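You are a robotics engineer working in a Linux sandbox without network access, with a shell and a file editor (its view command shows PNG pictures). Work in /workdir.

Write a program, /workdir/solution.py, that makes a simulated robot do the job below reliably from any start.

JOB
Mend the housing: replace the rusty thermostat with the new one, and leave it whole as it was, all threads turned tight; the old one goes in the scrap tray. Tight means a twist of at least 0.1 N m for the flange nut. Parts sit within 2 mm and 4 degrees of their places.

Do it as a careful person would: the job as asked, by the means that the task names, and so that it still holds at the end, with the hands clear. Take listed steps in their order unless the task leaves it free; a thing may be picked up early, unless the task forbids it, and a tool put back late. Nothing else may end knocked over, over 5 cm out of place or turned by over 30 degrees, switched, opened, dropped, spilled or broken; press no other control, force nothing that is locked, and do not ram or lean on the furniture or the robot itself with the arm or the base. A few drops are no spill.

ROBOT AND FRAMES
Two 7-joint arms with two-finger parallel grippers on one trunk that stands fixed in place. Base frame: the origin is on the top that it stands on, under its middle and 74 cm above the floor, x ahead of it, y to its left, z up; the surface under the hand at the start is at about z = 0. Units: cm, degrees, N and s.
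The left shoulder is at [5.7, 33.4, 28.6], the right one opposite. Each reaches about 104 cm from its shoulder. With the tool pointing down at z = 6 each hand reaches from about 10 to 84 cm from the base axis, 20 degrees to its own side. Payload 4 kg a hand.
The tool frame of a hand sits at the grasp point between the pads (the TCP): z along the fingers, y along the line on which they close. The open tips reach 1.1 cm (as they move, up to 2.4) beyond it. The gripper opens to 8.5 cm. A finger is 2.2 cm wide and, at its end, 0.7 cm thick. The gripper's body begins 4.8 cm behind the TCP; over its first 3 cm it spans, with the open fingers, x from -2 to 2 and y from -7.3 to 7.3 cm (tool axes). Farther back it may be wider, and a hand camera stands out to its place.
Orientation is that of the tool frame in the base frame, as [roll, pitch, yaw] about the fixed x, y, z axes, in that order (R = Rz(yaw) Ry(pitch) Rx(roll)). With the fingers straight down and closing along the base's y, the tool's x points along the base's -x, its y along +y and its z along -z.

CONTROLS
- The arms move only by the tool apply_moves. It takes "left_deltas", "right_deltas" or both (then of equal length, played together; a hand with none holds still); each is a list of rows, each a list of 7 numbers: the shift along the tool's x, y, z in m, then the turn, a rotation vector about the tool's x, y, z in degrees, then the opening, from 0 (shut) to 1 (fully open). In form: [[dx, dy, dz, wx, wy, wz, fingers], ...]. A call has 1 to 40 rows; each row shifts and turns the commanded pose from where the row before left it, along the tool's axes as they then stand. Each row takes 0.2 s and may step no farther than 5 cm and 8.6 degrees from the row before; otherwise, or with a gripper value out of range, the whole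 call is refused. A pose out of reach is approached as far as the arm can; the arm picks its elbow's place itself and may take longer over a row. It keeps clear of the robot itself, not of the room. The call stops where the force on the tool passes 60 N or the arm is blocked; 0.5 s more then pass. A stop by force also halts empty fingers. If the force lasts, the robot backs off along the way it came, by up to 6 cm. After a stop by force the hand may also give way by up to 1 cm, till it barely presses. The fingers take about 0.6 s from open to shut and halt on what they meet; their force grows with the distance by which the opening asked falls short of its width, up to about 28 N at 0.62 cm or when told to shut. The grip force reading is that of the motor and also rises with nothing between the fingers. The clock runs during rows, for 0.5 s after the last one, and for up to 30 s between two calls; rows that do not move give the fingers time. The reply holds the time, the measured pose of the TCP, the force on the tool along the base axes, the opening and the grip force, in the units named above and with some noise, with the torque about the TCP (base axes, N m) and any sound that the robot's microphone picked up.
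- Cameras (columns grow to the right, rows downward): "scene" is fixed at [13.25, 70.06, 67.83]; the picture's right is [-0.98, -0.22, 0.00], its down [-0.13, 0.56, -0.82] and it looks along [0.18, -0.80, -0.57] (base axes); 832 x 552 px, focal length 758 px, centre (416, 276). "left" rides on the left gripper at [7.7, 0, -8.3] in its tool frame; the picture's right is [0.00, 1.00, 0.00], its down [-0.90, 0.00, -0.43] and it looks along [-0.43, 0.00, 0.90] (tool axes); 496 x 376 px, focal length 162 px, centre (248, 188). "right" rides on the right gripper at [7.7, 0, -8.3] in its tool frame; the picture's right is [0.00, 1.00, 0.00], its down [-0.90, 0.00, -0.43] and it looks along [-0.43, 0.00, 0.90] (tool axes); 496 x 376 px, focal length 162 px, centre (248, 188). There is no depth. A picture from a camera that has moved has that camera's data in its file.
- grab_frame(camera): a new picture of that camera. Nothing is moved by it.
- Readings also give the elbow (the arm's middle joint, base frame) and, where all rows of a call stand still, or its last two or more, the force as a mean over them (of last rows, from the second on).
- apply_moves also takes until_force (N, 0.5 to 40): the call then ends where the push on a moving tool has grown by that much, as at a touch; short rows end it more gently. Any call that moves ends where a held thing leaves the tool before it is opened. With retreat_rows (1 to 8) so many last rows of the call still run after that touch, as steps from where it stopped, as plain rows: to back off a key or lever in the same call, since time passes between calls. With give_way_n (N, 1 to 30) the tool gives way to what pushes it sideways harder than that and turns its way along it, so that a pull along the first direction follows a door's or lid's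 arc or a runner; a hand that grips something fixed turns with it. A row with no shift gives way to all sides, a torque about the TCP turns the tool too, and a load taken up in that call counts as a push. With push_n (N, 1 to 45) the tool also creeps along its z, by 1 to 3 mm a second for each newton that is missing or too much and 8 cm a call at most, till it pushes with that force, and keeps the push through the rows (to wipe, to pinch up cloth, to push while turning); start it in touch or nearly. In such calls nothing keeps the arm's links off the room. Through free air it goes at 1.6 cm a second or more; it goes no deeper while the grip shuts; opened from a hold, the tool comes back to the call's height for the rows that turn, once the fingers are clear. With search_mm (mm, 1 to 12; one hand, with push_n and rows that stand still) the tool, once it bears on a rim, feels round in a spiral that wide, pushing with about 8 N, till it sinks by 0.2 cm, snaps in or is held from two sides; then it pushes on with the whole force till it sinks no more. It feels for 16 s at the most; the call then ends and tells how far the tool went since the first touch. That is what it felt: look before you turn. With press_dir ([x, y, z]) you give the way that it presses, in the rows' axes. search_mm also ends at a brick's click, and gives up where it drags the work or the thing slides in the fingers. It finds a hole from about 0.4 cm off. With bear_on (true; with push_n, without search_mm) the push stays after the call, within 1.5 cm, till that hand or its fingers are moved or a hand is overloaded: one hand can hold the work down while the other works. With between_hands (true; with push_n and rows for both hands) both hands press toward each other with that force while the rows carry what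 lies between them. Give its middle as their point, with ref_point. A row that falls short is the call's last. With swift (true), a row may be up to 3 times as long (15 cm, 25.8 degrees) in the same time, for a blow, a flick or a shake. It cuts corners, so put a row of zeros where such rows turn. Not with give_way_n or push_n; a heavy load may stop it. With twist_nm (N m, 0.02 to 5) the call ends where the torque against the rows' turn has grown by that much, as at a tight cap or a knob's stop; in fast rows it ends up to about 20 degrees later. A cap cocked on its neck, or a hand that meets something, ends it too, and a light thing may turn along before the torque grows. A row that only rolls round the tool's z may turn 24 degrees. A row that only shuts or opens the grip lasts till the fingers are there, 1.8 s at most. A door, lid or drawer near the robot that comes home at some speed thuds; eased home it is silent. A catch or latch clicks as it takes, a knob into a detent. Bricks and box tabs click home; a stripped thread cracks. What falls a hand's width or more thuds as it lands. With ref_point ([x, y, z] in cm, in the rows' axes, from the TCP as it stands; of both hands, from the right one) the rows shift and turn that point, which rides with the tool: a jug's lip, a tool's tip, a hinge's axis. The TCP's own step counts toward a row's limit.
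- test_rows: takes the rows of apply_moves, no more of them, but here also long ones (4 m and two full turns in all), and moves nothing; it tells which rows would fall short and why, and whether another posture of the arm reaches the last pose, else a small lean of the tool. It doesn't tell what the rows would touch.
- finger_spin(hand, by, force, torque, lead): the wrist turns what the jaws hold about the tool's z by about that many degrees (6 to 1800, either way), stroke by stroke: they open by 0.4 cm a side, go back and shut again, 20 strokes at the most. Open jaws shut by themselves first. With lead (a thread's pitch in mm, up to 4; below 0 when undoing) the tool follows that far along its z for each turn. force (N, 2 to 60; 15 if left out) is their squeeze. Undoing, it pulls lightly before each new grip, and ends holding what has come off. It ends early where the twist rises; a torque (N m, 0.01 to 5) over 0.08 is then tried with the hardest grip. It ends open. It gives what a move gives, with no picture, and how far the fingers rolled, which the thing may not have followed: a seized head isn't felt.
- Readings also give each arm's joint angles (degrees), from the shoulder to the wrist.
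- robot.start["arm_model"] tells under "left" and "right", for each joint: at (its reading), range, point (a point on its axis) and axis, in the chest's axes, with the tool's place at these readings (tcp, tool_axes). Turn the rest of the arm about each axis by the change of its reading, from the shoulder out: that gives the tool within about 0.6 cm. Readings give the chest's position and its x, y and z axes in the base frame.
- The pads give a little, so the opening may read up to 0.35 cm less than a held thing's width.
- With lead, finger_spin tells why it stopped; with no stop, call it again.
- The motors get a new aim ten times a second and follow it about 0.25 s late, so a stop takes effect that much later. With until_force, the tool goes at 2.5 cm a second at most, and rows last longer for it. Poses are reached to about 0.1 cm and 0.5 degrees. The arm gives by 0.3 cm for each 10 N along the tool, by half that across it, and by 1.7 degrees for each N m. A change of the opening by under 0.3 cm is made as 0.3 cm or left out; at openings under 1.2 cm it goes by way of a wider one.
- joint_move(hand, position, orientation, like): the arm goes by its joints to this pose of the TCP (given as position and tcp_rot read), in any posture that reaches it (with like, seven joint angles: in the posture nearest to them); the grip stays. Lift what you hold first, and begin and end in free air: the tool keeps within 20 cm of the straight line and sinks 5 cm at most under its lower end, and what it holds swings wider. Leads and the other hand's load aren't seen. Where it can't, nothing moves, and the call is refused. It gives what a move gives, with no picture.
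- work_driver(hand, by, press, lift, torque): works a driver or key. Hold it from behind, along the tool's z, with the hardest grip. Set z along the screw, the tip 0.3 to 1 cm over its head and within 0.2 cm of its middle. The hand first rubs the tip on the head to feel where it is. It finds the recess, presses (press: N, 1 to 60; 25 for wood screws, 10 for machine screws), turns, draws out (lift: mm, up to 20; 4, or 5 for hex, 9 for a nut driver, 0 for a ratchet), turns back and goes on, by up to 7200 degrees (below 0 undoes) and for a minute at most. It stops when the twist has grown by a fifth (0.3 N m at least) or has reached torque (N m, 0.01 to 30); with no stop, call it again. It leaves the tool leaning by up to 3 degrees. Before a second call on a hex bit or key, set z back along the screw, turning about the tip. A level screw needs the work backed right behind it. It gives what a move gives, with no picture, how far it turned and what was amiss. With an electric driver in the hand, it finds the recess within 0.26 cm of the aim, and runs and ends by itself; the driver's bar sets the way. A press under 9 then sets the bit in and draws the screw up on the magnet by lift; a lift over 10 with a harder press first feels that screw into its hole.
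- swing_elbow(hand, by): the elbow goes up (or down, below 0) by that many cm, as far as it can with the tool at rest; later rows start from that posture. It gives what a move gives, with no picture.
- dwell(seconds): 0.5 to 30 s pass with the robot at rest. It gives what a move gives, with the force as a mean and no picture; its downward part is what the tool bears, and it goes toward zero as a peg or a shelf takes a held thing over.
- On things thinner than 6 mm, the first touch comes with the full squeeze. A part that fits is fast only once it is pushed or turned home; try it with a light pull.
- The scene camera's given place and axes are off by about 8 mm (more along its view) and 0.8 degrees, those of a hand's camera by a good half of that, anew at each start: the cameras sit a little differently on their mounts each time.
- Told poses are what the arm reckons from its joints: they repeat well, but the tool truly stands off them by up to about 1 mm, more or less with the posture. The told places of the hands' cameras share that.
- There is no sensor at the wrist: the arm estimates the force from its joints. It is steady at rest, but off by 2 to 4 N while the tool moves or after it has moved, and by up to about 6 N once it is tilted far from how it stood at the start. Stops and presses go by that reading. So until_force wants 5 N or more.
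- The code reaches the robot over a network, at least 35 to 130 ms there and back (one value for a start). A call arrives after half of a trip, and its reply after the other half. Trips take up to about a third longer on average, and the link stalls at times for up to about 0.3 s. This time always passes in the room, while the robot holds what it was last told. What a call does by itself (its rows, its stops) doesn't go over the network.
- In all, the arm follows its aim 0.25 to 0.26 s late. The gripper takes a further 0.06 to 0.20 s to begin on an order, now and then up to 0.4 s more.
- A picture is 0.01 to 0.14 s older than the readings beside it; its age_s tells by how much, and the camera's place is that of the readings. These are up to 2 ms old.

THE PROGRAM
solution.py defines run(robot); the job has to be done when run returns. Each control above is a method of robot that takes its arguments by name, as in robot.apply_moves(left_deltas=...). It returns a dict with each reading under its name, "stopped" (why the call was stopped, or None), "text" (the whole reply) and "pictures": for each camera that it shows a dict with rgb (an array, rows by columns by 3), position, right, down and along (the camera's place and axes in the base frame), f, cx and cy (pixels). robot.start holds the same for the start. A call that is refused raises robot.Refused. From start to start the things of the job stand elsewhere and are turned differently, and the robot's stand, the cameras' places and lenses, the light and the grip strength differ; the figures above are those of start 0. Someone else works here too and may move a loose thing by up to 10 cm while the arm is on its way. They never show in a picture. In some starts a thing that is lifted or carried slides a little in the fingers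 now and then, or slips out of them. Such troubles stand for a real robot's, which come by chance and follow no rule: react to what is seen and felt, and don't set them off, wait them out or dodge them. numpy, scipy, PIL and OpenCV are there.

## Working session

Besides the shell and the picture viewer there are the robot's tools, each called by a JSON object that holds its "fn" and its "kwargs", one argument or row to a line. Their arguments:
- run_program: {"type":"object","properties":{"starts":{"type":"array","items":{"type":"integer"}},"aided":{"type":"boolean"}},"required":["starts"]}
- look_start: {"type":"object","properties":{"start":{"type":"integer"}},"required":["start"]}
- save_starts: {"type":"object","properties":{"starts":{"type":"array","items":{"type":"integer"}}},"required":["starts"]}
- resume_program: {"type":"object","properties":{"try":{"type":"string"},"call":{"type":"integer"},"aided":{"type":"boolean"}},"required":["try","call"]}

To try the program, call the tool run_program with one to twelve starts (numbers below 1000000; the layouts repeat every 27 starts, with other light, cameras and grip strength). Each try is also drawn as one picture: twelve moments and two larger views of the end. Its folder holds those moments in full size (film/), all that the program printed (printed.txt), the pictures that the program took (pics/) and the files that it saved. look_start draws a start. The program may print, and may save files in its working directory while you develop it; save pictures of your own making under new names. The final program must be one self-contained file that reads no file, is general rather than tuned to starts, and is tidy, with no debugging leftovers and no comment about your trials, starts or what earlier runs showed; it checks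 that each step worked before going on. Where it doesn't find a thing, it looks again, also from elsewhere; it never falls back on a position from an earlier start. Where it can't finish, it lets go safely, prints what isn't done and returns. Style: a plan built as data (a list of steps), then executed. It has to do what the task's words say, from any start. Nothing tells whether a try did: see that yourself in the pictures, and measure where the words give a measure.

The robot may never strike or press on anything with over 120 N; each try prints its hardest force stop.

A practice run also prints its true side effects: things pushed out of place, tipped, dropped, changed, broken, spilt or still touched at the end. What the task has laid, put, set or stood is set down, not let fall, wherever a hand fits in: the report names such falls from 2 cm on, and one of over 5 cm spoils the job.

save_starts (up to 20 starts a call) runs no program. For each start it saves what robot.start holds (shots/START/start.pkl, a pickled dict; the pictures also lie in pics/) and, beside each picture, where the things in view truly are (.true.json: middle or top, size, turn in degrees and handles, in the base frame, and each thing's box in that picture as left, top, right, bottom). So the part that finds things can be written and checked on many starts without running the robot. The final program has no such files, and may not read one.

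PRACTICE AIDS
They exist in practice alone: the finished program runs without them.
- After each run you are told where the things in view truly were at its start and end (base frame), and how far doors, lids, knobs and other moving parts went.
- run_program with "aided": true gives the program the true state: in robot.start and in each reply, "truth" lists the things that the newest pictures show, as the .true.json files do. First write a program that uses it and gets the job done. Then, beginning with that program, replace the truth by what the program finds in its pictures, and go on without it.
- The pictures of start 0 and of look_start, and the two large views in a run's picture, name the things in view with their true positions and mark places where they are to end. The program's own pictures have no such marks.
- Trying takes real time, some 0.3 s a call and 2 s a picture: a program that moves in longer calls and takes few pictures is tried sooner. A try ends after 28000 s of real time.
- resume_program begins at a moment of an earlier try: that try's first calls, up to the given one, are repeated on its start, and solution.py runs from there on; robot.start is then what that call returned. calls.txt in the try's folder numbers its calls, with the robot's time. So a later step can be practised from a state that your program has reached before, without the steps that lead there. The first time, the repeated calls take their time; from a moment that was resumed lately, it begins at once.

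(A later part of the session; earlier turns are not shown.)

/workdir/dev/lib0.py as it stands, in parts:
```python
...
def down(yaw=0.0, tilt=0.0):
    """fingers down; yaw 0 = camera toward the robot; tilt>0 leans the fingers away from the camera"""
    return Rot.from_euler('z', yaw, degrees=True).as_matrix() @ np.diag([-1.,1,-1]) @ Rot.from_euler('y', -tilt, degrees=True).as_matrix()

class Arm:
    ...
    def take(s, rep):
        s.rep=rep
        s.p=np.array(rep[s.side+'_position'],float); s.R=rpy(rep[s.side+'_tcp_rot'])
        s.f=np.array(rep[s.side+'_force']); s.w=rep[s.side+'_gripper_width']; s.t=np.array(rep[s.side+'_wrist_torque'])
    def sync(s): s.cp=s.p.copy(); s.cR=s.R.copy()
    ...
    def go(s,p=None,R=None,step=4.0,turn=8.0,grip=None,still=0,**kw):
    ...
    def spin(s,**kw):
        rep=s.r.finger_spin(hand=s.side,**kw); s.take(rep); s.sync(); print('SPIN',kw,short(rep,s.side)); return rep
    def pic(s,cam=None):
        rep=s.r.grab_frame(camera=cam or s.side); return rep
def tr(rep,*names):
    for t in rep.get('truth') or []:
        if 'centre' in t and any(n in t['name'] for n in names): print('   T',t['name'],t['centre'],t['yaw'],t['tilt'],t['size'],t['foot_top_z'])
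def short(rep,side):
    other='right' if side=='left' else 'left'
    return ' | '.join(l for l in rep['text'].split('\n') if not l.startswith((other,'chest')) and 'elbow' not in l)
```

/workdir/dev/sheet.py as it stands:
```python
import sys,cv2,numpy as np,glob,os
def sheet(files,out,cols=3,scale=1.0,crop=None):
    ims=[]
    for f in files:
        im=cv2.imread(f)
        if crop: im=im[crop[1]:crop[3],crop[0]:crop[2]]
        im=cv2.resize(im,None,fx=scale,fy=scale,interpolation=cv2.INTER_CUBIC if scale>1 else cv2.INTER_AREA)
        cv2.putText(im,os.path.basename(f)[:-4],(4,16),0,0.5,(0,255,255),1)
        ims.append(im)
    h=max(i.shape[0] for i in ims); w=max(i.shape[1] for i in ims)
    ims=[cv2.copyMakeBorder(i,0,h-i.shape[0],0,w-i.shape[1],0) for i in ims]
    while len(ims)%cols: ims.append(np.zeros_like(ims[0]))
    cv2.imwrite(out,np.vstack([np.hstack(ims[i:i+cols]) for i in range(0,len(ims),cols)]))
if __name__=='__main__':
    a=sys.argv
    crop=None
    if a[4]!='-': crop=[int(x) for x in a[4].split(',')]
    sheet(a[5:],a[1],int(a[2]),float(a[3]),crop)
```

{"fn": "run_program", "kwargs": {
  "starts": [0],
  "aided": true
}}

```text
start 0: the program ran to its end; ended at 179 s after 22 calls; force stops 0; side effects: none; picture: runs/005_start0/film.png
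truly, at the start (base frame, cm): new thermostat middle [21.8, 13.7, 2.3], turned 158.0 degrees; water outlet middle [34.8, 6.0, 11.5], turned -90.0 degrees; flange nut middle [36.0, 10.8, 10.5], turned -90.0 degrees; flange nut middle [36.0, 1.2, 10.5], turned -90.0 degrees; scrap tray top [20.0, -13.0, 0.4], turned -105.0 degrees; leaflet middle [64.9, 2.7, 13.3], turned -98.0 degrees; scrap tray middle [20.0, -13.0, 1.5], turned -105.0 degrees; rust loosener can middle [75.2, -36.0, 11.0], turned -95.0 degrees
truly, at the end (base frame, cm): new thermostat middle [21.8, 13.7, 2.3], turned 158.0 degrees; water outlet middle [34.8, 6.0, 11.5], turned -90.0 degrees; flange nut middle [36.0, 10.8, 11.1], turned -119.0 degrees; flange nut middle [36.0, 1.2, 10.5], turned -90.0 degrees; scrap tray top [20.0, -13.0, 0.4], turned -105.0 degrees; leaflet middle [64.9, 2.7, 13.3], turned -98.0 degrees; scrap tray middle [20.0, -13.0, 1.5], turned -105.0 degrees
] | left_wrist_torque: [-0.22, 0.34, -0.11] | left_gripper_width: 2.31 | left_grasp_force: 0.0 | left_joint angles: [-8.4, 45.4, -71.3, 113.8, 50.6, 60.7, 63.4] | fingers rolled: -120.0 | strokes: 2
   T flange nut [36.0, 10.8, 10.5] 0.0 0 [1.7, 1.7, 1.1] [9.9, 11.0]
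   T flange nut [36.0, 1.2, 10.5] -90.0 0 [1.7, 1.7, 1.1] [9.9, 11.0]
SPIN {'by': -120, 'lead': -1.25, 'force': 30} clock: 28.8 | left_position: [36.02, 10.75, 12.59] | left_tcp_rot: [179.8, 0.2, -30.1] | left_force: [-0.1, 0.5, 0.9] | left_mean force: [-0.1, 0.6, 0.87] | left_wrist_torque: [0.05, 0.11, -0.07] | left_gripper_width: 2.12 | left_grasp_force: 0.1 | left_joint angles: [8.6, 28.9, -37.9, 114.4, 24.5, 45.0, -30.7] | fingers rolled: -120.0 | strokes: 2
   T flange nut [36.0, 10.8, 10.5] 120.0 0 [1.7, 1.7, 1.1] [10.0, 11.1]
   T flange nut [36.0, 1.2, 10.5] -90.0 0 [1.7, 1.7, 1.1] [9.9, 11.0]
SPIN {'by': -120, 'lead': -1.25, 'force': 30} clock: 39.1 | left_position: [36.02, 10.77, 12.63] | left_tcp_rot: [-179.9, 0.2, 89.8] | left_force: [2.0, 1.5, 2.0] | left_mean force: [2.11, 1.51, 2.02] | left_wrist_torque: [-0.18, 0.24, -0.11] | left_gripper_width: 2.12 | left_grasp_force: 0.1 | left_joint angles: [33.8, 23.4, -3.1, 115.4, 1.6, 41.2, -127.7] | fingers rolled: -120.0 | strokes: 2
   T flange nut [36.0, 10.8, 10.6] -120.0 0 [1.7, 1.7, 1.1] [10.0, 11.1]
   T flange nut [36.0, 1.2, 10.5] -90.0 0 [1.7, 1.7, 1.1] [9.9, 11.0]
SPIN {'by': -720, 'lead': -1.25, 'force': 30} clock: 110.1 | left_position: [36.04, 10.76, 12.92] | left_tcp_rot: [179.9, 0.4, 90.2] | left_force: [0.3, 2.3, 3.0] | left_mean force: [0.28, 2.29, 3.04] | left_wrist_torque: [-0.35, 0.14, 0.0] | left_gripper_width: 2.12 | left_grasp_force: 0.2 | left_joint angles: [69.6, 27.6, 45.8, 116.8, -27.8, 46.5, -97.5] | fingers rolled: -720.0 | strokes: 6
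   T flange nut [36.0, 10.8, 10.8] -120.0 0 [1.7, 1.7, 1.1] [10.3, 11.4]
   T flange nut [36.0, 1.2, 10.5] -90.0 0 [1.7, 1.7, 1.1] [9.9, 11.0]
SPIN {'by': -720, 'lead': -1.25, 'force': 30} clock: 179.3 | left_position: [36.03, 10.8, 13.16] | left_tcp_rot: [-180.0, 0.5, 90.8] | left_force: [-0.1, 1.8, 2.5] | left_mean force: [0.03, 1.78, 2.58] | left_wrist_torque: [-0.14, 0.05, 0.01] | left_gripper_width: 2.12 | left_grasp_force: 0.0 | left_joint angles: [70.3, 27.5, 47.1, 116.6, -28.2, 47.2, -97.5] | fingers rolled: -720.0 | strokes: 6
   T flange nut [36.0, 10.8, 11.1] -119.0 0 [1.7, 1.7, 1.1] [10.5, 11.6]
   T flange nut [36.0, 1.2, 10.5] -90.0 0 [1.7, 1.7, 1.1] [9.9, 11.0]
```

```bash
cd /workdir; P=runs/005_start0; head -c 3000 $P/printed.txt; ls $P/pics | grep png
```

```text
right go [ 36. -22.  30.] -> [ 35.98 -22.07  29.96] [179.9, 0.2, -179.9] F [0.3 1.6 0.4] T [-0.26  0.11  0.05] w 8.52 0.0 t 1.2 None []
left go [36.  10.8 22. ] -> [35.97 10.78 22.03] [180.0, -0.1, 89.7] F [1.4 0.5 1.7] T [ 0.    0.25 -0.1 ] w 2.99 0.1 t 4.2 None []
clock: 4.2 | left_position: [35.97, 10.78, 22.03] | left_tcp_rot: [180.0, -0.1, 89.7] | left_force: [1.4, 0.5, 1.7] | left_wrist_torque: [0.0, 0.25, -0.1] | left_gripper_width: 2.99 | left_grasp_force: 0.1 | left_joint angles: [-12.1, 59.0, -103.2, 105.4, 56.6, 93.1, 172.4] | left joints allow a turn about the tool's z of: [10.0, -360.0]
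left go [36.  10.8 15. ] -> [35.91 10.8  15.  ] [-179.9, -0.1, 89.9] F [1.6 1.6 2.7] T [-0.18  0.26  0.09] w 2.99 0.1 t 5.1 None []
   T flange nut [36.0, 10.8, 10.5] -90.0 0 [1.7, 1.7, 1.1] [9.9, 11.0]
   T flange nut [36.0, 1.2, 10.5] -90.0 0 [1.7, 1.7, 1.1] [9.9, 11.0]
left go [36.  10.8 12.5] -> [35.97 10.73 12.55] [-179.9, -0.1, 89.8] F [0.4 1.9 3.2] T [-0.22  0.16  0.14] w 2.99 0.0 t 6.4 None []
   T flange nut [36.0, 10.8, 10.5] -90.0 0 [1.7, 1.7, 1.1] [9.9, 11.0]
   T flange nut [36.0, 1.2, 10.5] -90.0 0 [1.7, 1.7, 1.1] [9.9, 11.0]
left go [36.  10.8 12.5] -> [36.   10.75 12.56] [180.0, 0.0, 89.9] F [1.  2.2 3.1] T [-0.26  0.14  0.16] w 1.48 27.5 t 7.8 None []
clock: 7.8 | left_position: [36.0, 10.75, 12.56] | left_tcp_rot: [180.0, 0.0, 89.9] | left_force: [1.0, 2.2, 3.1] | left_mean force: [0.69, 2.11, 3.09] | left_wrist_torque: [-0.26, 0.14, 0.16] | left_gripper_width: 1.48 | left_grasp_force: 27.5 | left_joint angles: [-10.5, 66.5, -94.6, 114.0, 66.7, 84.6, 166.8] | left joints allow a turn about the tool's z of: [10.0, -360.0]
   T flange nut [36.0, 10.8, 10.5] -90.0 0 [1.7, 1.7, 1.1] [9.9, 11.0]
   T flange nut [36.0, 1.2, 10.5] -90.0 0 [1.7, 1.7, 1.1] [9.9, 11.0]
SPIN {'by': -120, 'lead': -1.25, 'force': 30} clock: 18.2 | left_position: [36.02, 10.74, 12.56] | left_tcp_rot: [179.8, -0.1, -150.2] | left_force: [2.6, 1.4, 1.2] | left_mean force: [2.72, 1.37, 1.16] | left_wrist_torque: [-0.22, 0.34, -0.11] | left_gripper_width: 2.31 | left_grasp_force: 0.0 | left_joint angles: [-8.4, 45.4, -71.3, 113.8, 50.6, 60.7, 63.4] | fingers rolled: -120.0 | strokes: 2
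   T flange nut [36.0, 10.8, 10.5] 0.0 0 [1.7, 1.7, 1.1] [9.9, 11.0]
   T flange nut [36.0, 1.2, 10.5] -90.0 0 [1.7, 1.7, 1.1] [9.9, 11.0]
SPIN {'by': -120, 'lead': -1.25, 'force': 30} clock: 28.8 | left_position: [36.02, 10.75, 12.59] | left_tcp_rot: [179.8, 0.2, -30.1] | left_force: [-0.1, 0.5, 0.9] | left_mean force: [-0.1, 0.6, 0.87] | left_wrist_torque: [0.05, 0.11, -0.07] | left_gripper_width: 2.12 | left_grasp_force: 0.1 | left_joint angles: [8.6, 28.9, -37.9, 114.4, 24.5, 45.0, -30.7] | fingers rolled: -120.0 | strokes: 2
   T flange nut [36.0, 10.8, 10.5] 120.0 0 [1.7, 1.7, 1.1] [10.0, 11.1]
   T flange nut [36.0, 1.2, 10.5] -90.0 0 [1.7, 1.7, 1.1] [9.9, 11.0]
SPIN {'by': -120, 'lead': -1.25, 'force': 30} clock: 39.1 | left_position: [36.02, 10.77, 12.63] | left_tcp_rot: [-179.000_left.png
000_right.png
000_scene.png
005_left.png
007_left.png
008_scene.png
010_left.png
011_scene.png
014_left.png
017_left.png
020_left.png
021_scene.png
024_left.png
027_left.png
028_scene.png
```

View /workdir/runs/005_start0/film.png

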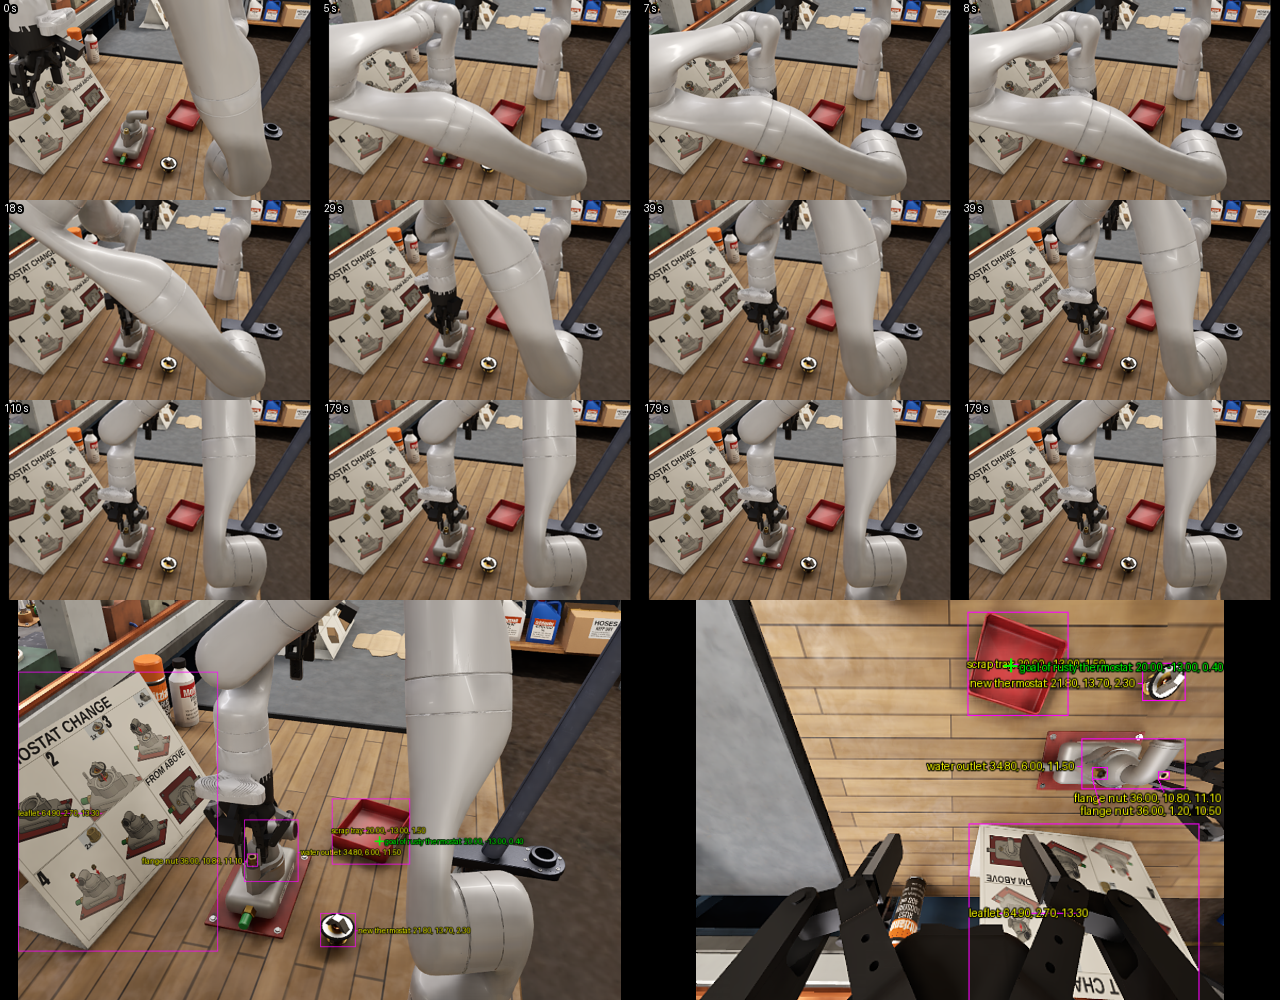

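```bash
cd /workdir; P=runs/005_start0/pics; python3 dev/sheet.py dev/s1.png 4 3 168,140,328,290 $P/005_left.png $P/007_left.png $P/010_left.png $P/014_left.png $P/017_left.png $P/020_left.png $P/024_left.png $P/027_left.png; tail -3 runs/005_start0/calls.txt
cat > dev/e3.py <<'E'
def run(robot):
    L=Arm(robot,'left'); R=Arm(robot,'right')
    for i in range(8):
        L.spin(by=-240,lead=-1.25,force=30); tr(L.pic(),'nut')
        if L.w<1.6: break
    L.grip=0
    L.pic('scene')
    L.go(L.p+[0,0,1],step=0.3); tr(L.pic(),'nut')
    L.go(L.p+[0,0,2],step=0.5); tr(L.pic(),'nut'); L.pic('scene')
E
cat dev/lib0.py dev/e3.py > solution.py
```

```text
20 179.3 s finger_spin
21 179.4 s grab_frame
22 179.4 s grab_frame
```

View /workdir/dev/s1.png

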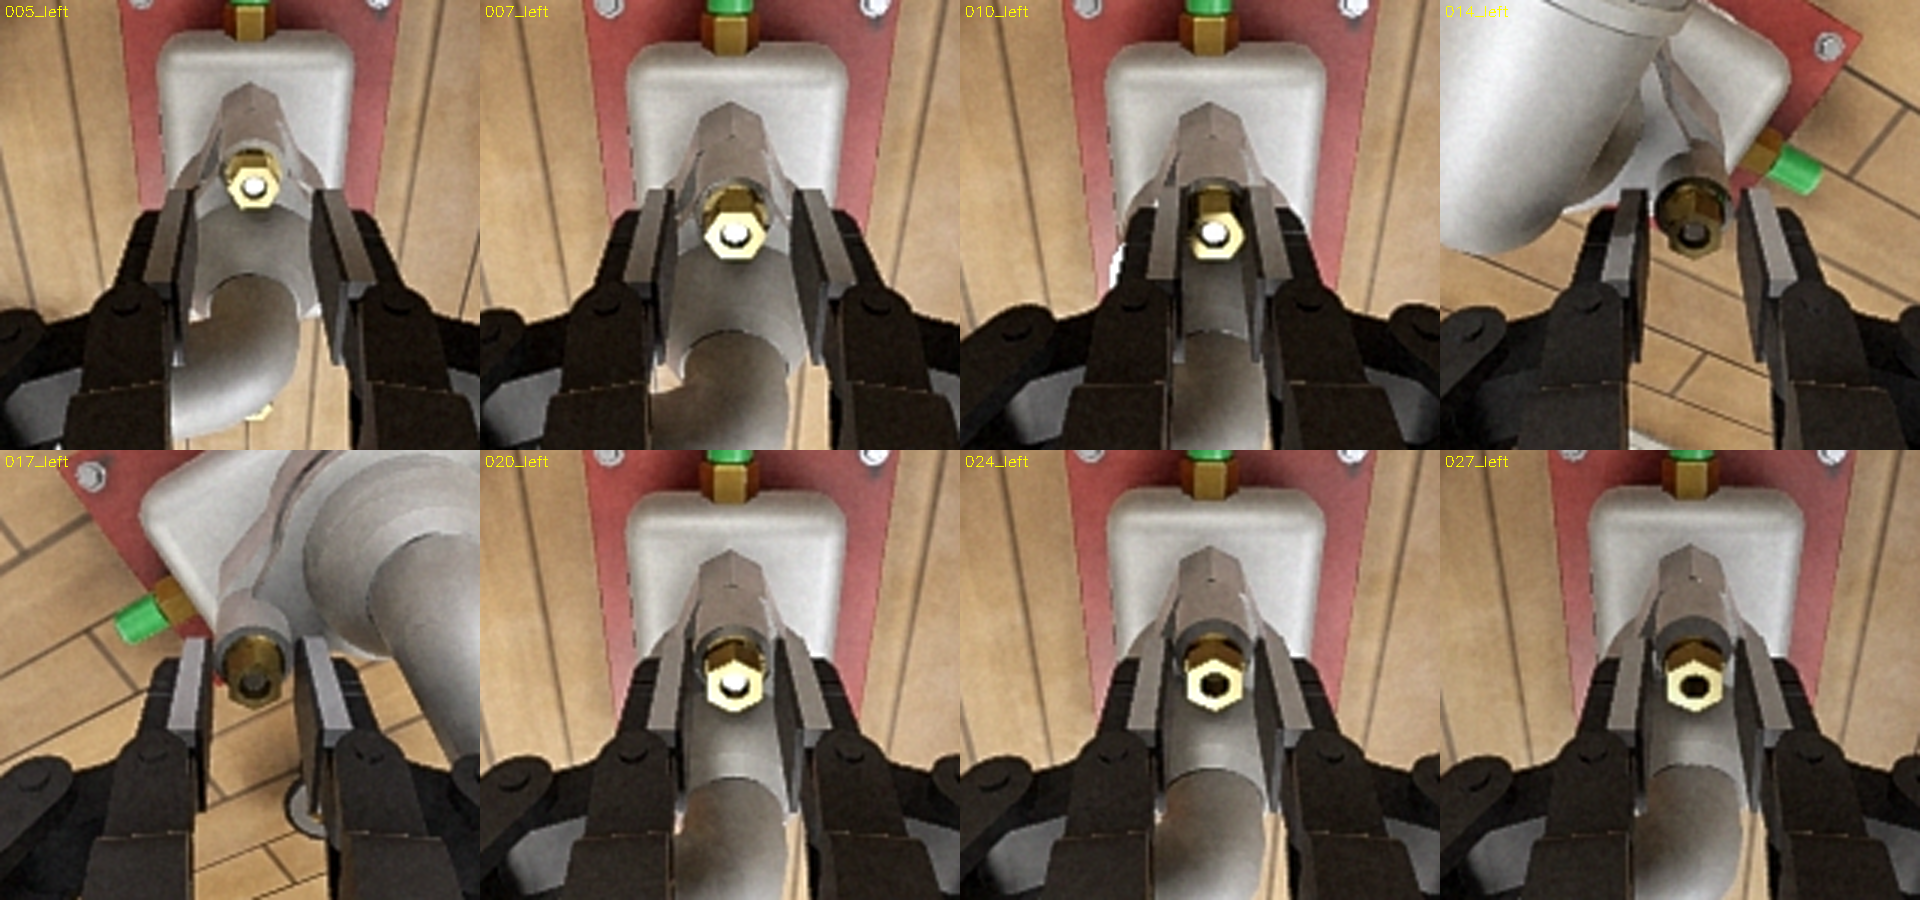

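{"fn": "resume_program", "kwargs": {
  "try": "runs/005_start0",
  "call": 22,
  "aided": true
}}

```text
start 0: the program ran to its end; ended at 225 s after 10 calls; force stops 0; side effects: ts nut0 is still touched; picture: runs/006_start0/film.png
truly, at the start (base frame, cm): new thermostat middle [21.8, 13.7, 2.3], turned 158.0 degrees; water outlet middle [34.8, 6.0, 11.5], turned -90.0 degrees; flange nut middle [36.0, 10.8, 10.5], turned -90.0 degrees; flange nut middle [36.0, 1.2, 10.5], turned -90.0 degrees; scrap tray top [20.0, -13.0, 0.4], turned -105.0 degrees; leaflet middle [64.9, 2.7, 13.3], turned -98.0 degrees; scrap tray middle [20.0, -13.0, 1.5], turned -105.0 degrees; rust loosener can middle [75.2, -36.0, 11.0], turned -95.0 degrees
truly, at the end (base frame, cm): new thermostat middle [21.8, 13.7, 2.3], turned 158.0 degrees; water outlet middle [34.8, 6.0, 11.5], turned -90.0 degrees; flange nut middle [36.0, 10.8, 14.8], turned -19.0 degrees; flange nut middle [36.0, 1.2, 10.5], turned -90.0 degrees; scrap tray top [20.0, -13.0, 0.4], turned -105.0 degrees; leaflet middle [64.9, 2.7, 13.3], turned -98.0 degrees; scrap tray middle [20.0, -13.0, 1.5], turned -105.0 degrees
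SPIN {'by': -240, 'lead': -1.25, 'force': 30} clock: 202.2 | left_position: [36.08, 10.77, 13.21] | left_tcp_rot: [-179.5, 0.5, 151.1] | left_force: [1.4, 1.1, 1.4] | left_mean force: [1.42, 1.23, 1.35] | left_wrist_torque: [-0.26, 0.42, -0.04] | left_gripper_width: 2.12 | left_grasp_force: 0.0 | left_joint angles: [79.2, 33.0, 62.2, 117.0, -38.2, 52.5, -147.1] | fingers rolled: -240.0 | strokes: 3
   T flange nut [36.0, 10.8, 11.1] 121.0 0 [1.7, 1.7, 1.1] [10.6, 11.7]
   T flange nut [36.0, 1.2, 10.5] -90.0 0 [1.7, 1.7, 1.1] [9.9, 11.0]
SPIN {'by': -240, 'lead': -1.25, 'force': 30} clock: 222.0 | left_position: [36.05, 10.77, 13.89] | left_tcp_rot: [-179.5, -0.1, -168.8] | left_force: [0.3, -0.5, 0.8] | left_wrist_torque: [0.18, 0.07, -0.16] | left_gripper_width: 1.28 | left_grasp_force: 27.5 | left_joint angles: [87.4, 46.4, 83.8, 116.5, -51.5, 68.0, -172.3] | fingers rolled: -220.0 | strokes: 2 | stopped: it has come off its thread and is still held
   T flange nut [36.0, 10.8, 11.8] -19.0 1 [1.7, 1.7, 1.1] [11.2, 12.4]
   T flange nut [36.0, 1.2, 10.5] -90.0 0 [1.7, 1.7, 1.1] [9.9, 11.0]
left go [36.05 10.77 14.89] -> [36.07 10.79 14.83] [-179.5, -0.1, -168.8] F [0.9 1.7 3.2] T [-0.23  0.23 -0.04] w 1.28 27.6 t 223.6 None []
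   T flange nut [36.0, 10.8, 12.8] -19.0 1 [1.7, 1.7, 1.1] [12.2, 13.3]
   T flange nut [36.0, 1.2, 10.5] -90.0 0 [1.7, 1.7, 1.1] [9.9, 11.0]
left go [36.07 10.79 16.83] -> [36.07 10.86 16.83] [-179.5, -0.1, -168.8] F [1.4 0.4 2.2] T [ 0.07  0.17 -0.25] w 1.28 28.2 t 225.0 None []
   T flange nut [36.0, 10.8, 14.7] -19.0 1 [1.7, 1.7, 1.1] [14.2, 15.3]
   T flange nut [36.0, 1.2, 10.5] -90.0 0 [1.7, 1.7, 1.1] [9.9, 11.0]
```

```bash
cd /workdir; tail -4 runs/006_start0/calls.txt
cat > dev/e4.py <<'E'
def run(robot):
    L=Arm(robot,'left'); R=Arm(robot,'right'); L.grip=0
    L.go([36.03,10.8,14.2],down(0)); tr(L.pic(),'nut')
    for off in [(0,0),(0.1,0),(0.2,0),(0.3,0)]:
        L.go([36.0+off[0],10.8+off[1],14.0]); tr(L.pic(),'nut')
        L.go([36.0+off[0],10.8+off[1],12.6],step=0.1,until_force=6); print(short(L.rep,'left')); tr(L.pic(),'nut')
        L.go([36.0+off[0],10.8+off[1],14.0],step=0.3)
    L.go([36.25,10.8,13.7])
    L.go(still=3,push_n=8,search_mm=4); L.sync(); print(short(L.rep,'left')); tr(L.pic(),'nut')
    L.spin(by=360,lead=1.25,force=20,torque=0.15); tr(L.pic(),'nut')
    L.spin(by=1800,lead=1.25,force=20,torque=0.15); tr(L.pic(),'nut')
    L.spin(by=1800,lead=1.25,force=20,torque=0.15); tr(L.pic(),'nut')
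E
cat dev/lib0.py dev/e4.py > solution.py
```

```text
29 223.6 s grab_frame
30 225.0 s apply_moves
31 225.1 s grab_frame
32 225.2 s grab_frame
```

{"fn": "resume_program", "kwargs": {
  "try": "runs/006_start0",
  "call": 32,
  "aided": true
}}

```text
start 0: the program ran to its end; ended at 416 s after 31 calls; force stops 0; side effects: none; picture: runs/007_start0/film.png
truly, at the start (base frame, cm): new thermostat middle [21.8, 13.7, 2.3], turned 158.0 degrees; water outlet middle [34.8, 6.0, 11.5], turned -90.0 degrees; flange nut middle [36.0, 10.8, 10.5], turned -90.0 degrees; flange nut middle [36.0, 1.2, 10.5], turned -90.0 degrees; scrap tray top [20.0, -13.0, 0.4], turned -105.0 degrees; leaflet middle [64.9, 2.7, 13.3], turned -98.0 degrees; scrap tray middle [20.0, -13.0, 1.5], turned -105.0 degrees; rust loosener can middle [75.2, -36.0, 11.0], turned -95.0 degrees
truly, at the end (base frame, cm): new thermostat middle [21.8, 13.7, 2.3], turned 158.0 degrees; water outlet middle [34.8, 6.0, 11.5], turned -90.0 degrees; flange nut middle [36.0, 10.8, 10.5], turned -37.0 degrees; flange nut middle [36.0, 1.2, 10.5], turned -90.0 degrees; scrap tray top [20.0, -13.0, 0.4], turned -105.0 degrees; leaflet middle [64.9, 2.7, 13.3], turned -98.0 degrees; scrap tray middle [20.0, -13.0, 1.5], turned -105.0 degrees
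wo sides; the commanded pose is now the measured one []
clock: 255.3 | left_position: [35.83, 10.78, 13.33] | left_tcp_rot: [-179.8, 0.9, -180.0] | left_force: [0.6, 1.3, 3.4] | left_mean force: [1.31, 1.36, 10.7] | left_wrist_torque: [-0.16, -0.05, -0.13] | left_gripper_width: 1.28 | left_grasp_force: 27.8 | left_joint angles: [88.9, 49.6, 87.0, 117.8, -54.5, 69.5, -158.4] | left joints allow a turn about the tool's z of: [360.0, -30.0] | the left tool went since the first touch: [-0.4, 0.07, -0.16] | stopped in row 4 (left hand): it sank and bears again, or is held from two sides; the commanded pose is now the measured one
   T flange nut [36.0, 10.8, 11.2] -30.0 0 [1.7, 1.7, 1.1] [10.7, 11.8]
   T flange nut [36.0, 1.2, 10.5] -90.0 0 [1.7, 1.7, 1.1] [9.9, 11.0]
SPIN {'by': 360, 'lead': 1.25, 'force': 20, 'torque': 0.15} clock: 277.3 | left_position: [36.0, 10.76, 13.23] | left_tcp_rot: [179.8, -0.7, -0.1] | left_force: [0.8, 0.4, 3.0] | left_mean force: [0.51, 0.33, 2.93] | left_wrist_torque: [0.03, 0.21, -0.06] | left_gripper_width: 2.12 | left_grasp_force: 0.0 | left_joint angles: [54.6, 23.0, 23.8, 116.4, -13.3, 42.5, -22.6] | fingers rolled: 360.0 | strokes: 3
   T flange nut [36.0, 10.8, 11.1] -30.0 0 [1.7, 1.7, 1.1] [10.5, 11.6]
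   T flange nut [36.0, 1.2, 10.5] -90.0 0 [1.7, 1.7, 1.1] [9.9, 11.0]
SPIN {'by': 1800, 'lead': 1.25, 'force': 20, 'torque': 0.15} clock: 340.1 | left_position: [35.95, 10.75, 13.11] | left_tcp_rot: [179.3, 0.8, 99.6] | left_force: [2.2, -0.4, 2.2] | left_mean force: [2.08, -0.41, 2.24] | left_wrist_torque: [0.02, 0.44, -0.04] | left_gripper_width: 2.12 | left_grasp_force: 0.1 | left_joint angles: [-9.2, 44.2, -71.9, 114.7, 50.6, 59.6, 173.3] | fingers rolled: 980.0 | strokes: 6
   T flange nut [36.0, 10.8, 10.7] 70.0 0 [1.7, 1.7, 1.1] [10.2, 11.3]
   T flange nut [36.0, 1.2, 10.5] -90.0 0 [1.7, 1.7, 1.1] [9.9, 11.0]
SPIN {'by': 1800, 'lead': 1.25, 'force': 20, 'torque': 0.15} clock: 415.6 | left_position: [35.94, 10.81, 12.93] | left_tcp_rot: [-178.3, 0.3, -126.8] | left_force: [0.4, 0.5, 0.6] | left_mean force: [0.35, 0.44, 0.54] | left_wrist_torque: [0.14, 0.07, -0.03] | left_gripper_width: 2.12 | left_grasp_force: 0.1 | left_joint angles: [8.4, 27.4, -38.2, 116.0, 25.4, 43.0, 64.8] | fingers rolled: 811.0 | strokes: 7 | stopped: the twist at the wrist rose to the torque asked for
   T flange nut [36.0, 10.8, 10.5] -37.0 0 [1.7, 1.7, 1.1] [9.9, 11.0]
   T flange nut [36.0, 1.2, 10.5] -90.0 0 [1.7, 1.7, 1.1] [9.9, 11.0]
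```

```bash
cd /workdir; grep -v "1.2, 10.5" runs/007_start0/printed.txt | cut -c1-420 | head -40
```

```text
left go [36.03 10.8  14.2 ] -> [36.06 10.82 14.14] [179.9, -0.1, -180.0] F [ 0.4 -0.1  2.2] T [0.09 0.07 0.07] w 1.28 27.9 t 226.2 None []
   T flange nut [36.0, 10.8, 12.1] -30.0 1 [1.7, 1.7, 1.1] [11.5, 12.7]
left go [36.  10.8 14. ] -> [36.08 10.81 13.96] [179.9, -0.1, -179.9] F [1.1 2.2 1.5] T [-0.22  0.25  0.  ] w 1.28 27.4 t 227.2 None []
   T flange nut [36.0, 10.8, 11.9] -30.0 1 [1.7, 1.7, 1.1] [11.3, 12.4]
left go [36.  10.8 12.6] -> [36.05 10.78 13.32] [179.9, -0.1, -179.9] F [1.8 2.1 2.5] T [-0.27  0.23  0.08] w 1.28 27.9 t 229.7 stopped in row 9 (left hand): the force on the tool changed by as much as was asked; the commanded pose now lies on the row's line, as far along as the tool got []
clock: 229.7 | left_position: [36.05, 10.78, 13.32] | left_tcp_rot: [179.9, -0.1, -179.9] | left_force: [1.8, 2.1, 2.5] | left_wrist_torque: [-0.27, 0.23, 0.08] | left_gripper_width: 1.28 | left_grasp_force: 27.9 | left_joint angles: [87.7, 50.5, 86.9, 116.5, -54.3, 71.3, -158.5] | left joints allow a turn about the tool's z of: [360.0, -30.0] | stopped in row 9 (left hand): the force on the tool changed by as much a
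   T flange nut [36.0, 10.8, 11.2] -30.0 0 [1.7, 1.7, 1.1] [10.7, 11.8]
left go [36.  10.8 14. ] -> [35.93 10.81 14.08] [179.9, -0.1, -179.9] F [1.5 1.1 2.2] T [-0.09  0.24 -0.09] w 1.28 27.8 t 230.9 None []
left go [36.1 10.8 14. ] -> [36.05 10.85 14.01] [179.9, -0.1, -179.9] F [0. 2. 2.] T [-0.19  0.07 -0.01] w 1.28 27.9 t 231.7 None []
   T flange nut [36.0, 10.9, 11.9] -30.0 0 [1.7, 1.7, 1.1] [11.4, 12.5]
left go [36.1 10.8 12.6] -> [36.05 10.78 13.35] [179.9, -0.1, -179.9] F [1.1 1.7 3.1] T [-0.16  0.19  0.17] w 1.28 28.1 t 234.6 stopped in row 11 (left hand): the force on the tool changed by as much as was asked; the commanded pose now lies on the row's line, as far along as the tool got []
clock: 234.6 | left_position: [36.05, 10.78, 13.35] | left_tcp_rot: [179.9, -0.1, -179.9] | left_force: [1.1, 1.7, 3.1] | left_wrist_torque: [-0.16, 0.19, 0.17] | left_gripper_width: 1.28 | left_grasp_force: 28.1 | left_joint angles: [87.7, 50.4, 86.9, 116.5, -54.2, 71.3, -158.6] | left joints allow a turn about the tool's z of: [360.0, -30.0] | stopped in row 11 (left hand): the force on the tool changed by as much 
   T flange nut [36.0, 10.8, 11.2] -30.0 0 [1.7, 1.7, 1.1] [10.7, 11.8]
left go [36.1 10.8 14. ] -> [36.17 10.8  13.98] [179.9, -0.1, -179.9] F [2.6 0.3 1.3] T [-0.05  0.43  0.01] w 1.28 27.8 t 235.8 None []
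left go [36.2 10.8 14. ] -> [36.26 10.85 14.01] [179.9, -0.1, -179.9] F [ 1.7 -0.1  3.1] T [0.   0.42 0.05] w 1.28 27.9 t 236.6 None []
   T flange nut [36.2, 10.8, 11.9] -30.0 0 [1.7, 1.7, 1.1] [11.4, 12.5]
left go [36.2 10.8 12.6] -> [35.9  10.8  13.38] [-179.9, -0.7, -180.0] F [-4.1  0.3  0.1] T [-0.14  0.14  0.02] w 1.28 27.6 t 238.8 stopped in row 7 (left hand): the force on the tool changed by as much as was asked; the commanded pose now lies on the row's line, as far along as the tool got []
clock: 238.8 | left_position: [35.9, 10.8, 13.38] | left_tcp_rot: [-179.9, -0.7, -180.0] | left_force: [-4.1, 0.3, 0.1] | left_wrist_torque: [-0.14, 0.14, 0.02] | left_gripper_width: 1.28 | left_grasp_force: 27.6 | left_joint angles: [87.4, 50.2, 86.6, 116.4, -54.0, 71.6, -158.4] | left joints allow a turn about the tool's z of: [360.0, -30.0] | stopped in row 7 (left hand): the force on the tool changed by as much a
   T flange nut [36.0, 10.8, 11.2] -30.0 0 [1.7, 1.7, 1.1] [10.7, 11.8]
left go [36.2 10.8 14. ] -> [36.51 10.82 14.08] [-179.9, 0.0, -180.0] F [1.5 0.9 2.9] T [-0.06  0.34 -0.05] w 1.28 28.0 t 240.1 None []
left go [36.3 10.8 14. ] -> [36.58 10.84 14.07] [-179.9, 0.0, -180.0] F [ 1.8 -0.1  1.6] T [ 0.05  0.33 -0.11] w 1.28 28.2 t 240.9 None []
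   T flange nut [36.7, 10.9, 11.9] -30.0 0 [1.7, 1.7, 1.1] [11.4, 12.5]
left go [36.3 10.8 12.6] -> [36.6  10.85 13.53] [-179.9, 0.0, -180.0] F [0.1 1.5 3.5] T [-0.18  0.07  0.1 ] w 1.28 28.0 t 243.7 stopped in row 10 (left hand): the force on the tool changed by as much as was asked; the commanded pose now lies on the row's line, as far along as the tool got []
clock: 243.7 | left_position: [36.6, 10.85, 13.53] | left_tcp_rot: [-179.9, 0.0, -180.0] | left_force: [0.1, 1.5, 3.5] | left_wrist_torque: [-0.18, 0.07, 0.1] | left_gripper_width: 1.28 | left_grasp_force: 28.0 | left_joint angles: [86.9, 50.2, 86.5, 115.8, -54.1, 71.4, -158.5] | left joints allow a turn about the tool's z of: [360.0, -30.0] | stopped in row 10 (left hand): the force on the tool changed by as much as
   T flange nut [36.7, 10.8, 11.4] -30.0 0 [1.7, 1.7, 1.1] [10.8, 11.9]
left go [36.3 10.8 14. ] -> [36.34 10.76 14.04] [-179.9, 0.0, -180.0] F [0.8 1.6 0.6] T [-0.2   0.16 -0.16] w 1.28 27.8 t 244.7 None []
left go [36.25 10.8  13.7 ] -> [36.27 10.75 13.67] [-179.9, 0.0, -179.9] F [0.5 1.9 2.6] T [-0.15  0.04  0.11] w 1.28 27.8 t 245.5 None []
left go [36.25 10.8  13.7 ] -> [35.83 10.78 13.33] [-179.8, 0.9, -180.0] F [0.6 1.3 3.4] T [-0.16 -0.05 -0.13] w 1.28 27.8 t 255.3 stopped in row 4 (left hand): it sank and bears again, or is held from two sides; the commanded pose is now the measured one []
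clock: 255.3 | left_position: [35.83, 10.78, 13.33] | left_tcp_rot: [-179.8, 0.9, -180.0] | left_force: [0.6, 1.3, 3.4] | left_mean force: [1.31, 1.36, 10.7] | left_wrist_torque: [-0.16, -0.05, -0.13] | left_gripper_width: 1.28 | left_grasp_force: 27.8 | left_joint angles: [88.9, 49.6, 87.0, 117.8, -54.5, 69.5, -158.4] | left joints allow a turn about the tool's z of: [360.0, -30.0] | the left tool went since the fir
   T flange nut [36.0, 10.8, 11.2] -30.0 0 [1.7, 1.7, 1.1] [10.7, 11.8]
SPIN {'by': 360, 'lead': 1.25, 'force': 20, 'torque': 0.15} clock: 277.3 | left_position: [36.0, 10.76, 13.23] | left_tcp_rot: [179.8, -0.7, -0.1] | left_force: [0.8, 0.4, 3.0] | left_mean force: [0.51, 0.33, 2.93] | left_wrist_torque: [0.03, 0.21, -0.06] | left_gripper_width: 2.12 | left_grasp_force: 0.0 | left_joint angles: [54.6, 23.0, 23.8, 116.4, -13.3, 42.5, -22.6] | fingers rolled: 360.0 | strokes: 3
   T flange nut [36.0, 10.8, 11.1] -30.0 0 [1.7, 1.7, 1.1] [10.5, 11.6]
SPIN {'by': 1800, 'lead': 1.25, 'force': 20, 'torque': 0.15} clock: 340.1 | left_position: [35.95, 10.75, 13.11] | left_tcp_rot: [179.3, 0.8, 99.6] | left_force: [2.2, -0.4, 2.2] | left_mean force: [2.08, -0.41, 2.24] | left_wrist_torque: [0.02, 0.44, -0.04] | left_gripper_width: 2.12 | left_grasp_force: 0.1 | left_joint angles: [-9.2, 44.2, -71.9, 114.7, 50.6, 59.6, 173.3] | fingers rolled: 980.0 | strokes: 6
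   T flange nut [36.0, 10.8, 10.7] 70.0 0 [1.7, 1.7, 1.1] [10.2, 11.3]
SPIN {'by': 1800, 'lead': 1.25, 'force': 20, 'torque': 0.15} clock: 415.6 | left_position: [35.94, 10.81, 12.93] | left_tcp_rot: [-178.3, 0.3, -126.8] | left_force: [0.4, 0.5, 0.6] | left_mean force: [0.35, 0.44, 0.54] | left_wrist_torque: [0.14, 0.07, -0.03] | left_gripper_width: 2.12 | left_grasp_force: 0.1 | left_joint angles: [8.4, 27.4, -38.2, 116.0, 25.4, 43.0, 64.8] | fingers rolled: 811.0 | strokes: 7 | stopp
   T flange nut [36.0, 10.8, 10.5] -37.0 0 [1.7, 1.7, 1.1] [9.9, 11.0]
```

```bash
cd /workdir; cat >> dev/lib0.py <<'E'
def upright(arm,p,yaw):
    d=np.degrees(np.arctan2(p[1]-(33 if arm.side=='left' else -33),p[0]-6))
    like=[-d,25,0,110,0,45,(180+d-yaw+180)%360-180] if arm.side=='left' else [d,25,0,110,0,45,(180-d+yaw+180)%360-180]
    R=down(yaw)
    rep=arm.r.joint_move(hand=arm.side,position=[float(x) for x in p],orientation=[float(x) for x in Rot.from_matrix(R).as_euler('xyz',degrees=True)],like=[float(x) for x in like])
    arm.take(rep); arm.cp=np.array(p,float); arm.cR=R; print('JM',np.round(like),short(rep,arm.side))
def fine(arm,p=None,R=None,tol=0.03):
    p=arm.cp.copy() if p is None else np.array(p,float); R=arm.cR.copy() if R is None else R
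    arm.go(p,R)
    for i in range(3):
        e=p-arm.p
        if np.abs(e).max()<tol: break
        arm.go(arm.cp+e)
def unscrew(L,x,y,yaw):
    L.go([x,y,20],down(yaw),grip=0.32); L.go([x,y,15]); L.pic(); fine(L,[x,y,12.5])
    for i in range(5):
        rep=L.spin(by=-1800,lead=-1.25,force=25); tr(rep,'nut')
        if 'come off' in rep['text']: break
    L.grip=0
    L.go(L.p+[0,0,2],step=0.5); tr(L.pic(),'nut'); L.go([x,y,20])
def setdown(L,x,y,z,yaw,opening):
    L.go([x,y,20],down(yaw)); L.go([x,y,z+1]); L.go([x,y,z-1],step=0.2,until_force=6); tr(L.pic(),'')
    L.go(grip=opening); tr(L.pic(),''); L.go([x,y,z+4]); L.pic(); L.go([x,y,20]);L.pic()
E
cat > dev/e5.py <<'E'
def run(robot):
    L=Arm(robot,'left'); R=Arm(robot,'right')
    R.go([36,-25,30],down())
    upright(L,[36,10.8,26],120)
    unscrew(L,36,10.8,120)
    setdown(L,42,24,2.5,120,0.35)
    unscrew(L,36,1.2,120)
    setdown(L,36,26,2.5,120,0.35)
    L.go([36,6,24],down(180),grip=0.7); L.pic()
E
cat dev/lib0.py dev/e5.py > solution.py
```

```text
(no output)
```

{"fn": "run_program", "kwargs": {
  "starts": [0],
  "aided": true
}}

```text
start 0: the program ran to its end; ended at 264 s after 52 calls; force stops 1, the hardest at 60 N; side effects: none; picture: runs/008_start0/film.png
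truly, at the start (base frame, cm): new thermostat middle [21.8, 13.7, 2.3], turned 158.0 degrees; water outlet middle [34.8, 6.0, 11.5], turned -90.0 degrees; flange nut middle [36.0, 10.8, 10.5], turned -90.0 degrees; flange nut middle [36.0, 1.2, 10.5], turned -90.0 degrees; scrap tray top [20.0, -13.0, 0.4], turned -105.0 degrees; leaflet middle [64.9, 2.7, 13.3], turned -98.0 degrees; scrap tray middle [20.0, -13.0, 1.5], turned -105.0 degrees; rust loosener can middle [75.2, -36.0, 11.0], turned -95.0 degrees
truly, at the end (base frame, cm): new thermostat middle [21.8, 13.7, 2.3], turned 158.0 degrees; water outlet middle [34.8, 6.0, 11.5], turned -90.0 degrees; flange nut middle [41.1, 21.7, 0.6], turned 15.0 degrees; flange nut middle [36.0, 1.2, 10.5], turned -90.0 degrees; scrap tray top [20.0, -13.0, 0.4], turned -105.0 degrees; scrap tray middle [20.0, -13.0, 1.5], turned -105.0 degrees; rust loosener can middle [75.2, -36.0, 11.0], turned -95.0 degrees
 -175.3] | stops so far: 1, the hardest at 60 N | fingers rolled: 0.0 | strokes: 0 | stopped: the jaws are shut, and hold nothing
   T flange nut [41.1, 21.7, 0.6] 15.0 0 [1.7, 1.7, 1.1] [0.0, 1.1]
   T flange nut [36.0, 1.2, 10.5] -90.0 0 [1.7, 1.7, 1.1] [9.9, 11.0]
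left go [19.74 14.72 14.38] -> [19.75 14.74 14.36] [-179.2, 0.1, -125.5] F [-0.2 -0.6  1.6] T [ 0.19 -0.09 -0.11] w 0.0 20.7 t 255.3 None []
   T flange nut [41.1, 21.7, 0.6] 15.0 0 [1.7, 1.7, 1.1] [0.0, 1.1]
   T flange nut [36.0, 1.2, 10.5] -90.0 0 [1.7, 1.7, 1.1] [9.9, 11.0]
left go [36.   1.2 20. ] -> [19.9  14.68 14.39] [-179.3, 0.2, -125.5] F [2.7 1.7 2.2] T [-0.23  0.37  0.02] w 0.0 20.7 t 256.2 None []
left go [36. 26. 20.] -> [19.87 16.1  14.41] [-179.2, 0.1, -122.0] F [-1.5  1.3  2.7] T [-0.05 -0.27  0.  ] w 0.0 20.8 t 257.0 None []
left go [36.  26.   3.5] -> [19.87 16.05 10.04] [-179.4, 0.2, -122.1] F [0.7 0.5 4.7] T [0.04 0.13 0.23] w 0.0 20.6 t 258.0 None []
left go [36.  26.   1.5] -> [19.59 15.96  9.56] [179.5, -0.2, -122.1] F [-0.4  1.5  4.2] T [-0.22 -0.06 -0.03] w 0.0 20.9 t 259.6 None []
   T new thermostat [21.8, 13.7, 2.3] 158.0 0 [5.4, 5.4, 4.6] [0.0, 4.6]
   T water outlet [34.8, 6.0, 11.5] -90.0 0 [11.8, 9.3, 8.1] [7.5, 15.6]
   T flange nut [41.1, 21.7, 0.6] 15.0 0 [1.7, 1.7, 1.1] [0.0, 1.1]
   T flange nut [36.0, 1.2, 10.5] -90.0 0 [1.7, 1.7, 1.1] [9.9, 11.0]
   T scrap tray [20.0, -13.0, 1.5] -105.0 0 [14.0, 11.0, 3.0] [0.0, 3.0]
   T rust loosener can [75.2, -36.0, 11.0] -95.0 0 [6.6, 6.6, 22.0] [0.0, 22.0]
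left go [36.  26.   1.5] -> [19.58 15.96  9.56] [179.5, -0.2, -122.1] F [-0.5  1.3  4.1] T [-0.19 -0.05 -0.02] w 2.99 0.1 t 260.8 None []
   T new thermostat [21.8, 13.7, 2.3] 158.0 0 [5.4, 5.4, 4.6] [0.0, 4.6]
   T water outlet [34.8, 6.0, 11.5] -90.0 0 [11.8, 9.3, 8.1] [7.5, 15.6]
   T flange nut [41.1, 21.7, 0.6] 15.0 0 [1.7, 1.7, 1.1] [0.0, 1.1]
   T flange nut [36.0, 1.2, 10.5] -90.0 0 [1.7, 1.7, 1.1] [9.9, 11.0]
   T scrap tray [20.0, -13.0, 1.5] -105.0 0 [14.0, 11.0, 3.0] [0.0, 3.0]
   T rust loosener can [75.2, -36.0, 11.0] -95.0 0 [6.6, 6.6, 22.0] [0.0, 22.0]
left go [36.  26.   6.5] -> [19.6  16.01 14.53] [179.6, -0.2, -122.1] F [1.8 2.5 1.2] T [-0.36  0.25 -0.04] w 2.99 0.0 t 261.9 None []
left go [36. 26. 20.] -> [19.65 16.12 19.03] [179.6, -0.1, -122.6] F [ 0.  -0.2  3.2] T [ 0.02  0.08 -0.08] w 2.99 0.1 t 263.0 None []
left go [36.  6. 24.] -> [19.54 16.19 19.01] [179.6, -0.1, -122.1] F [1.4 1.2 1. ] T [-0.03  0.13  0.  ] w 6.0 0.1 t 264.4 None []
```

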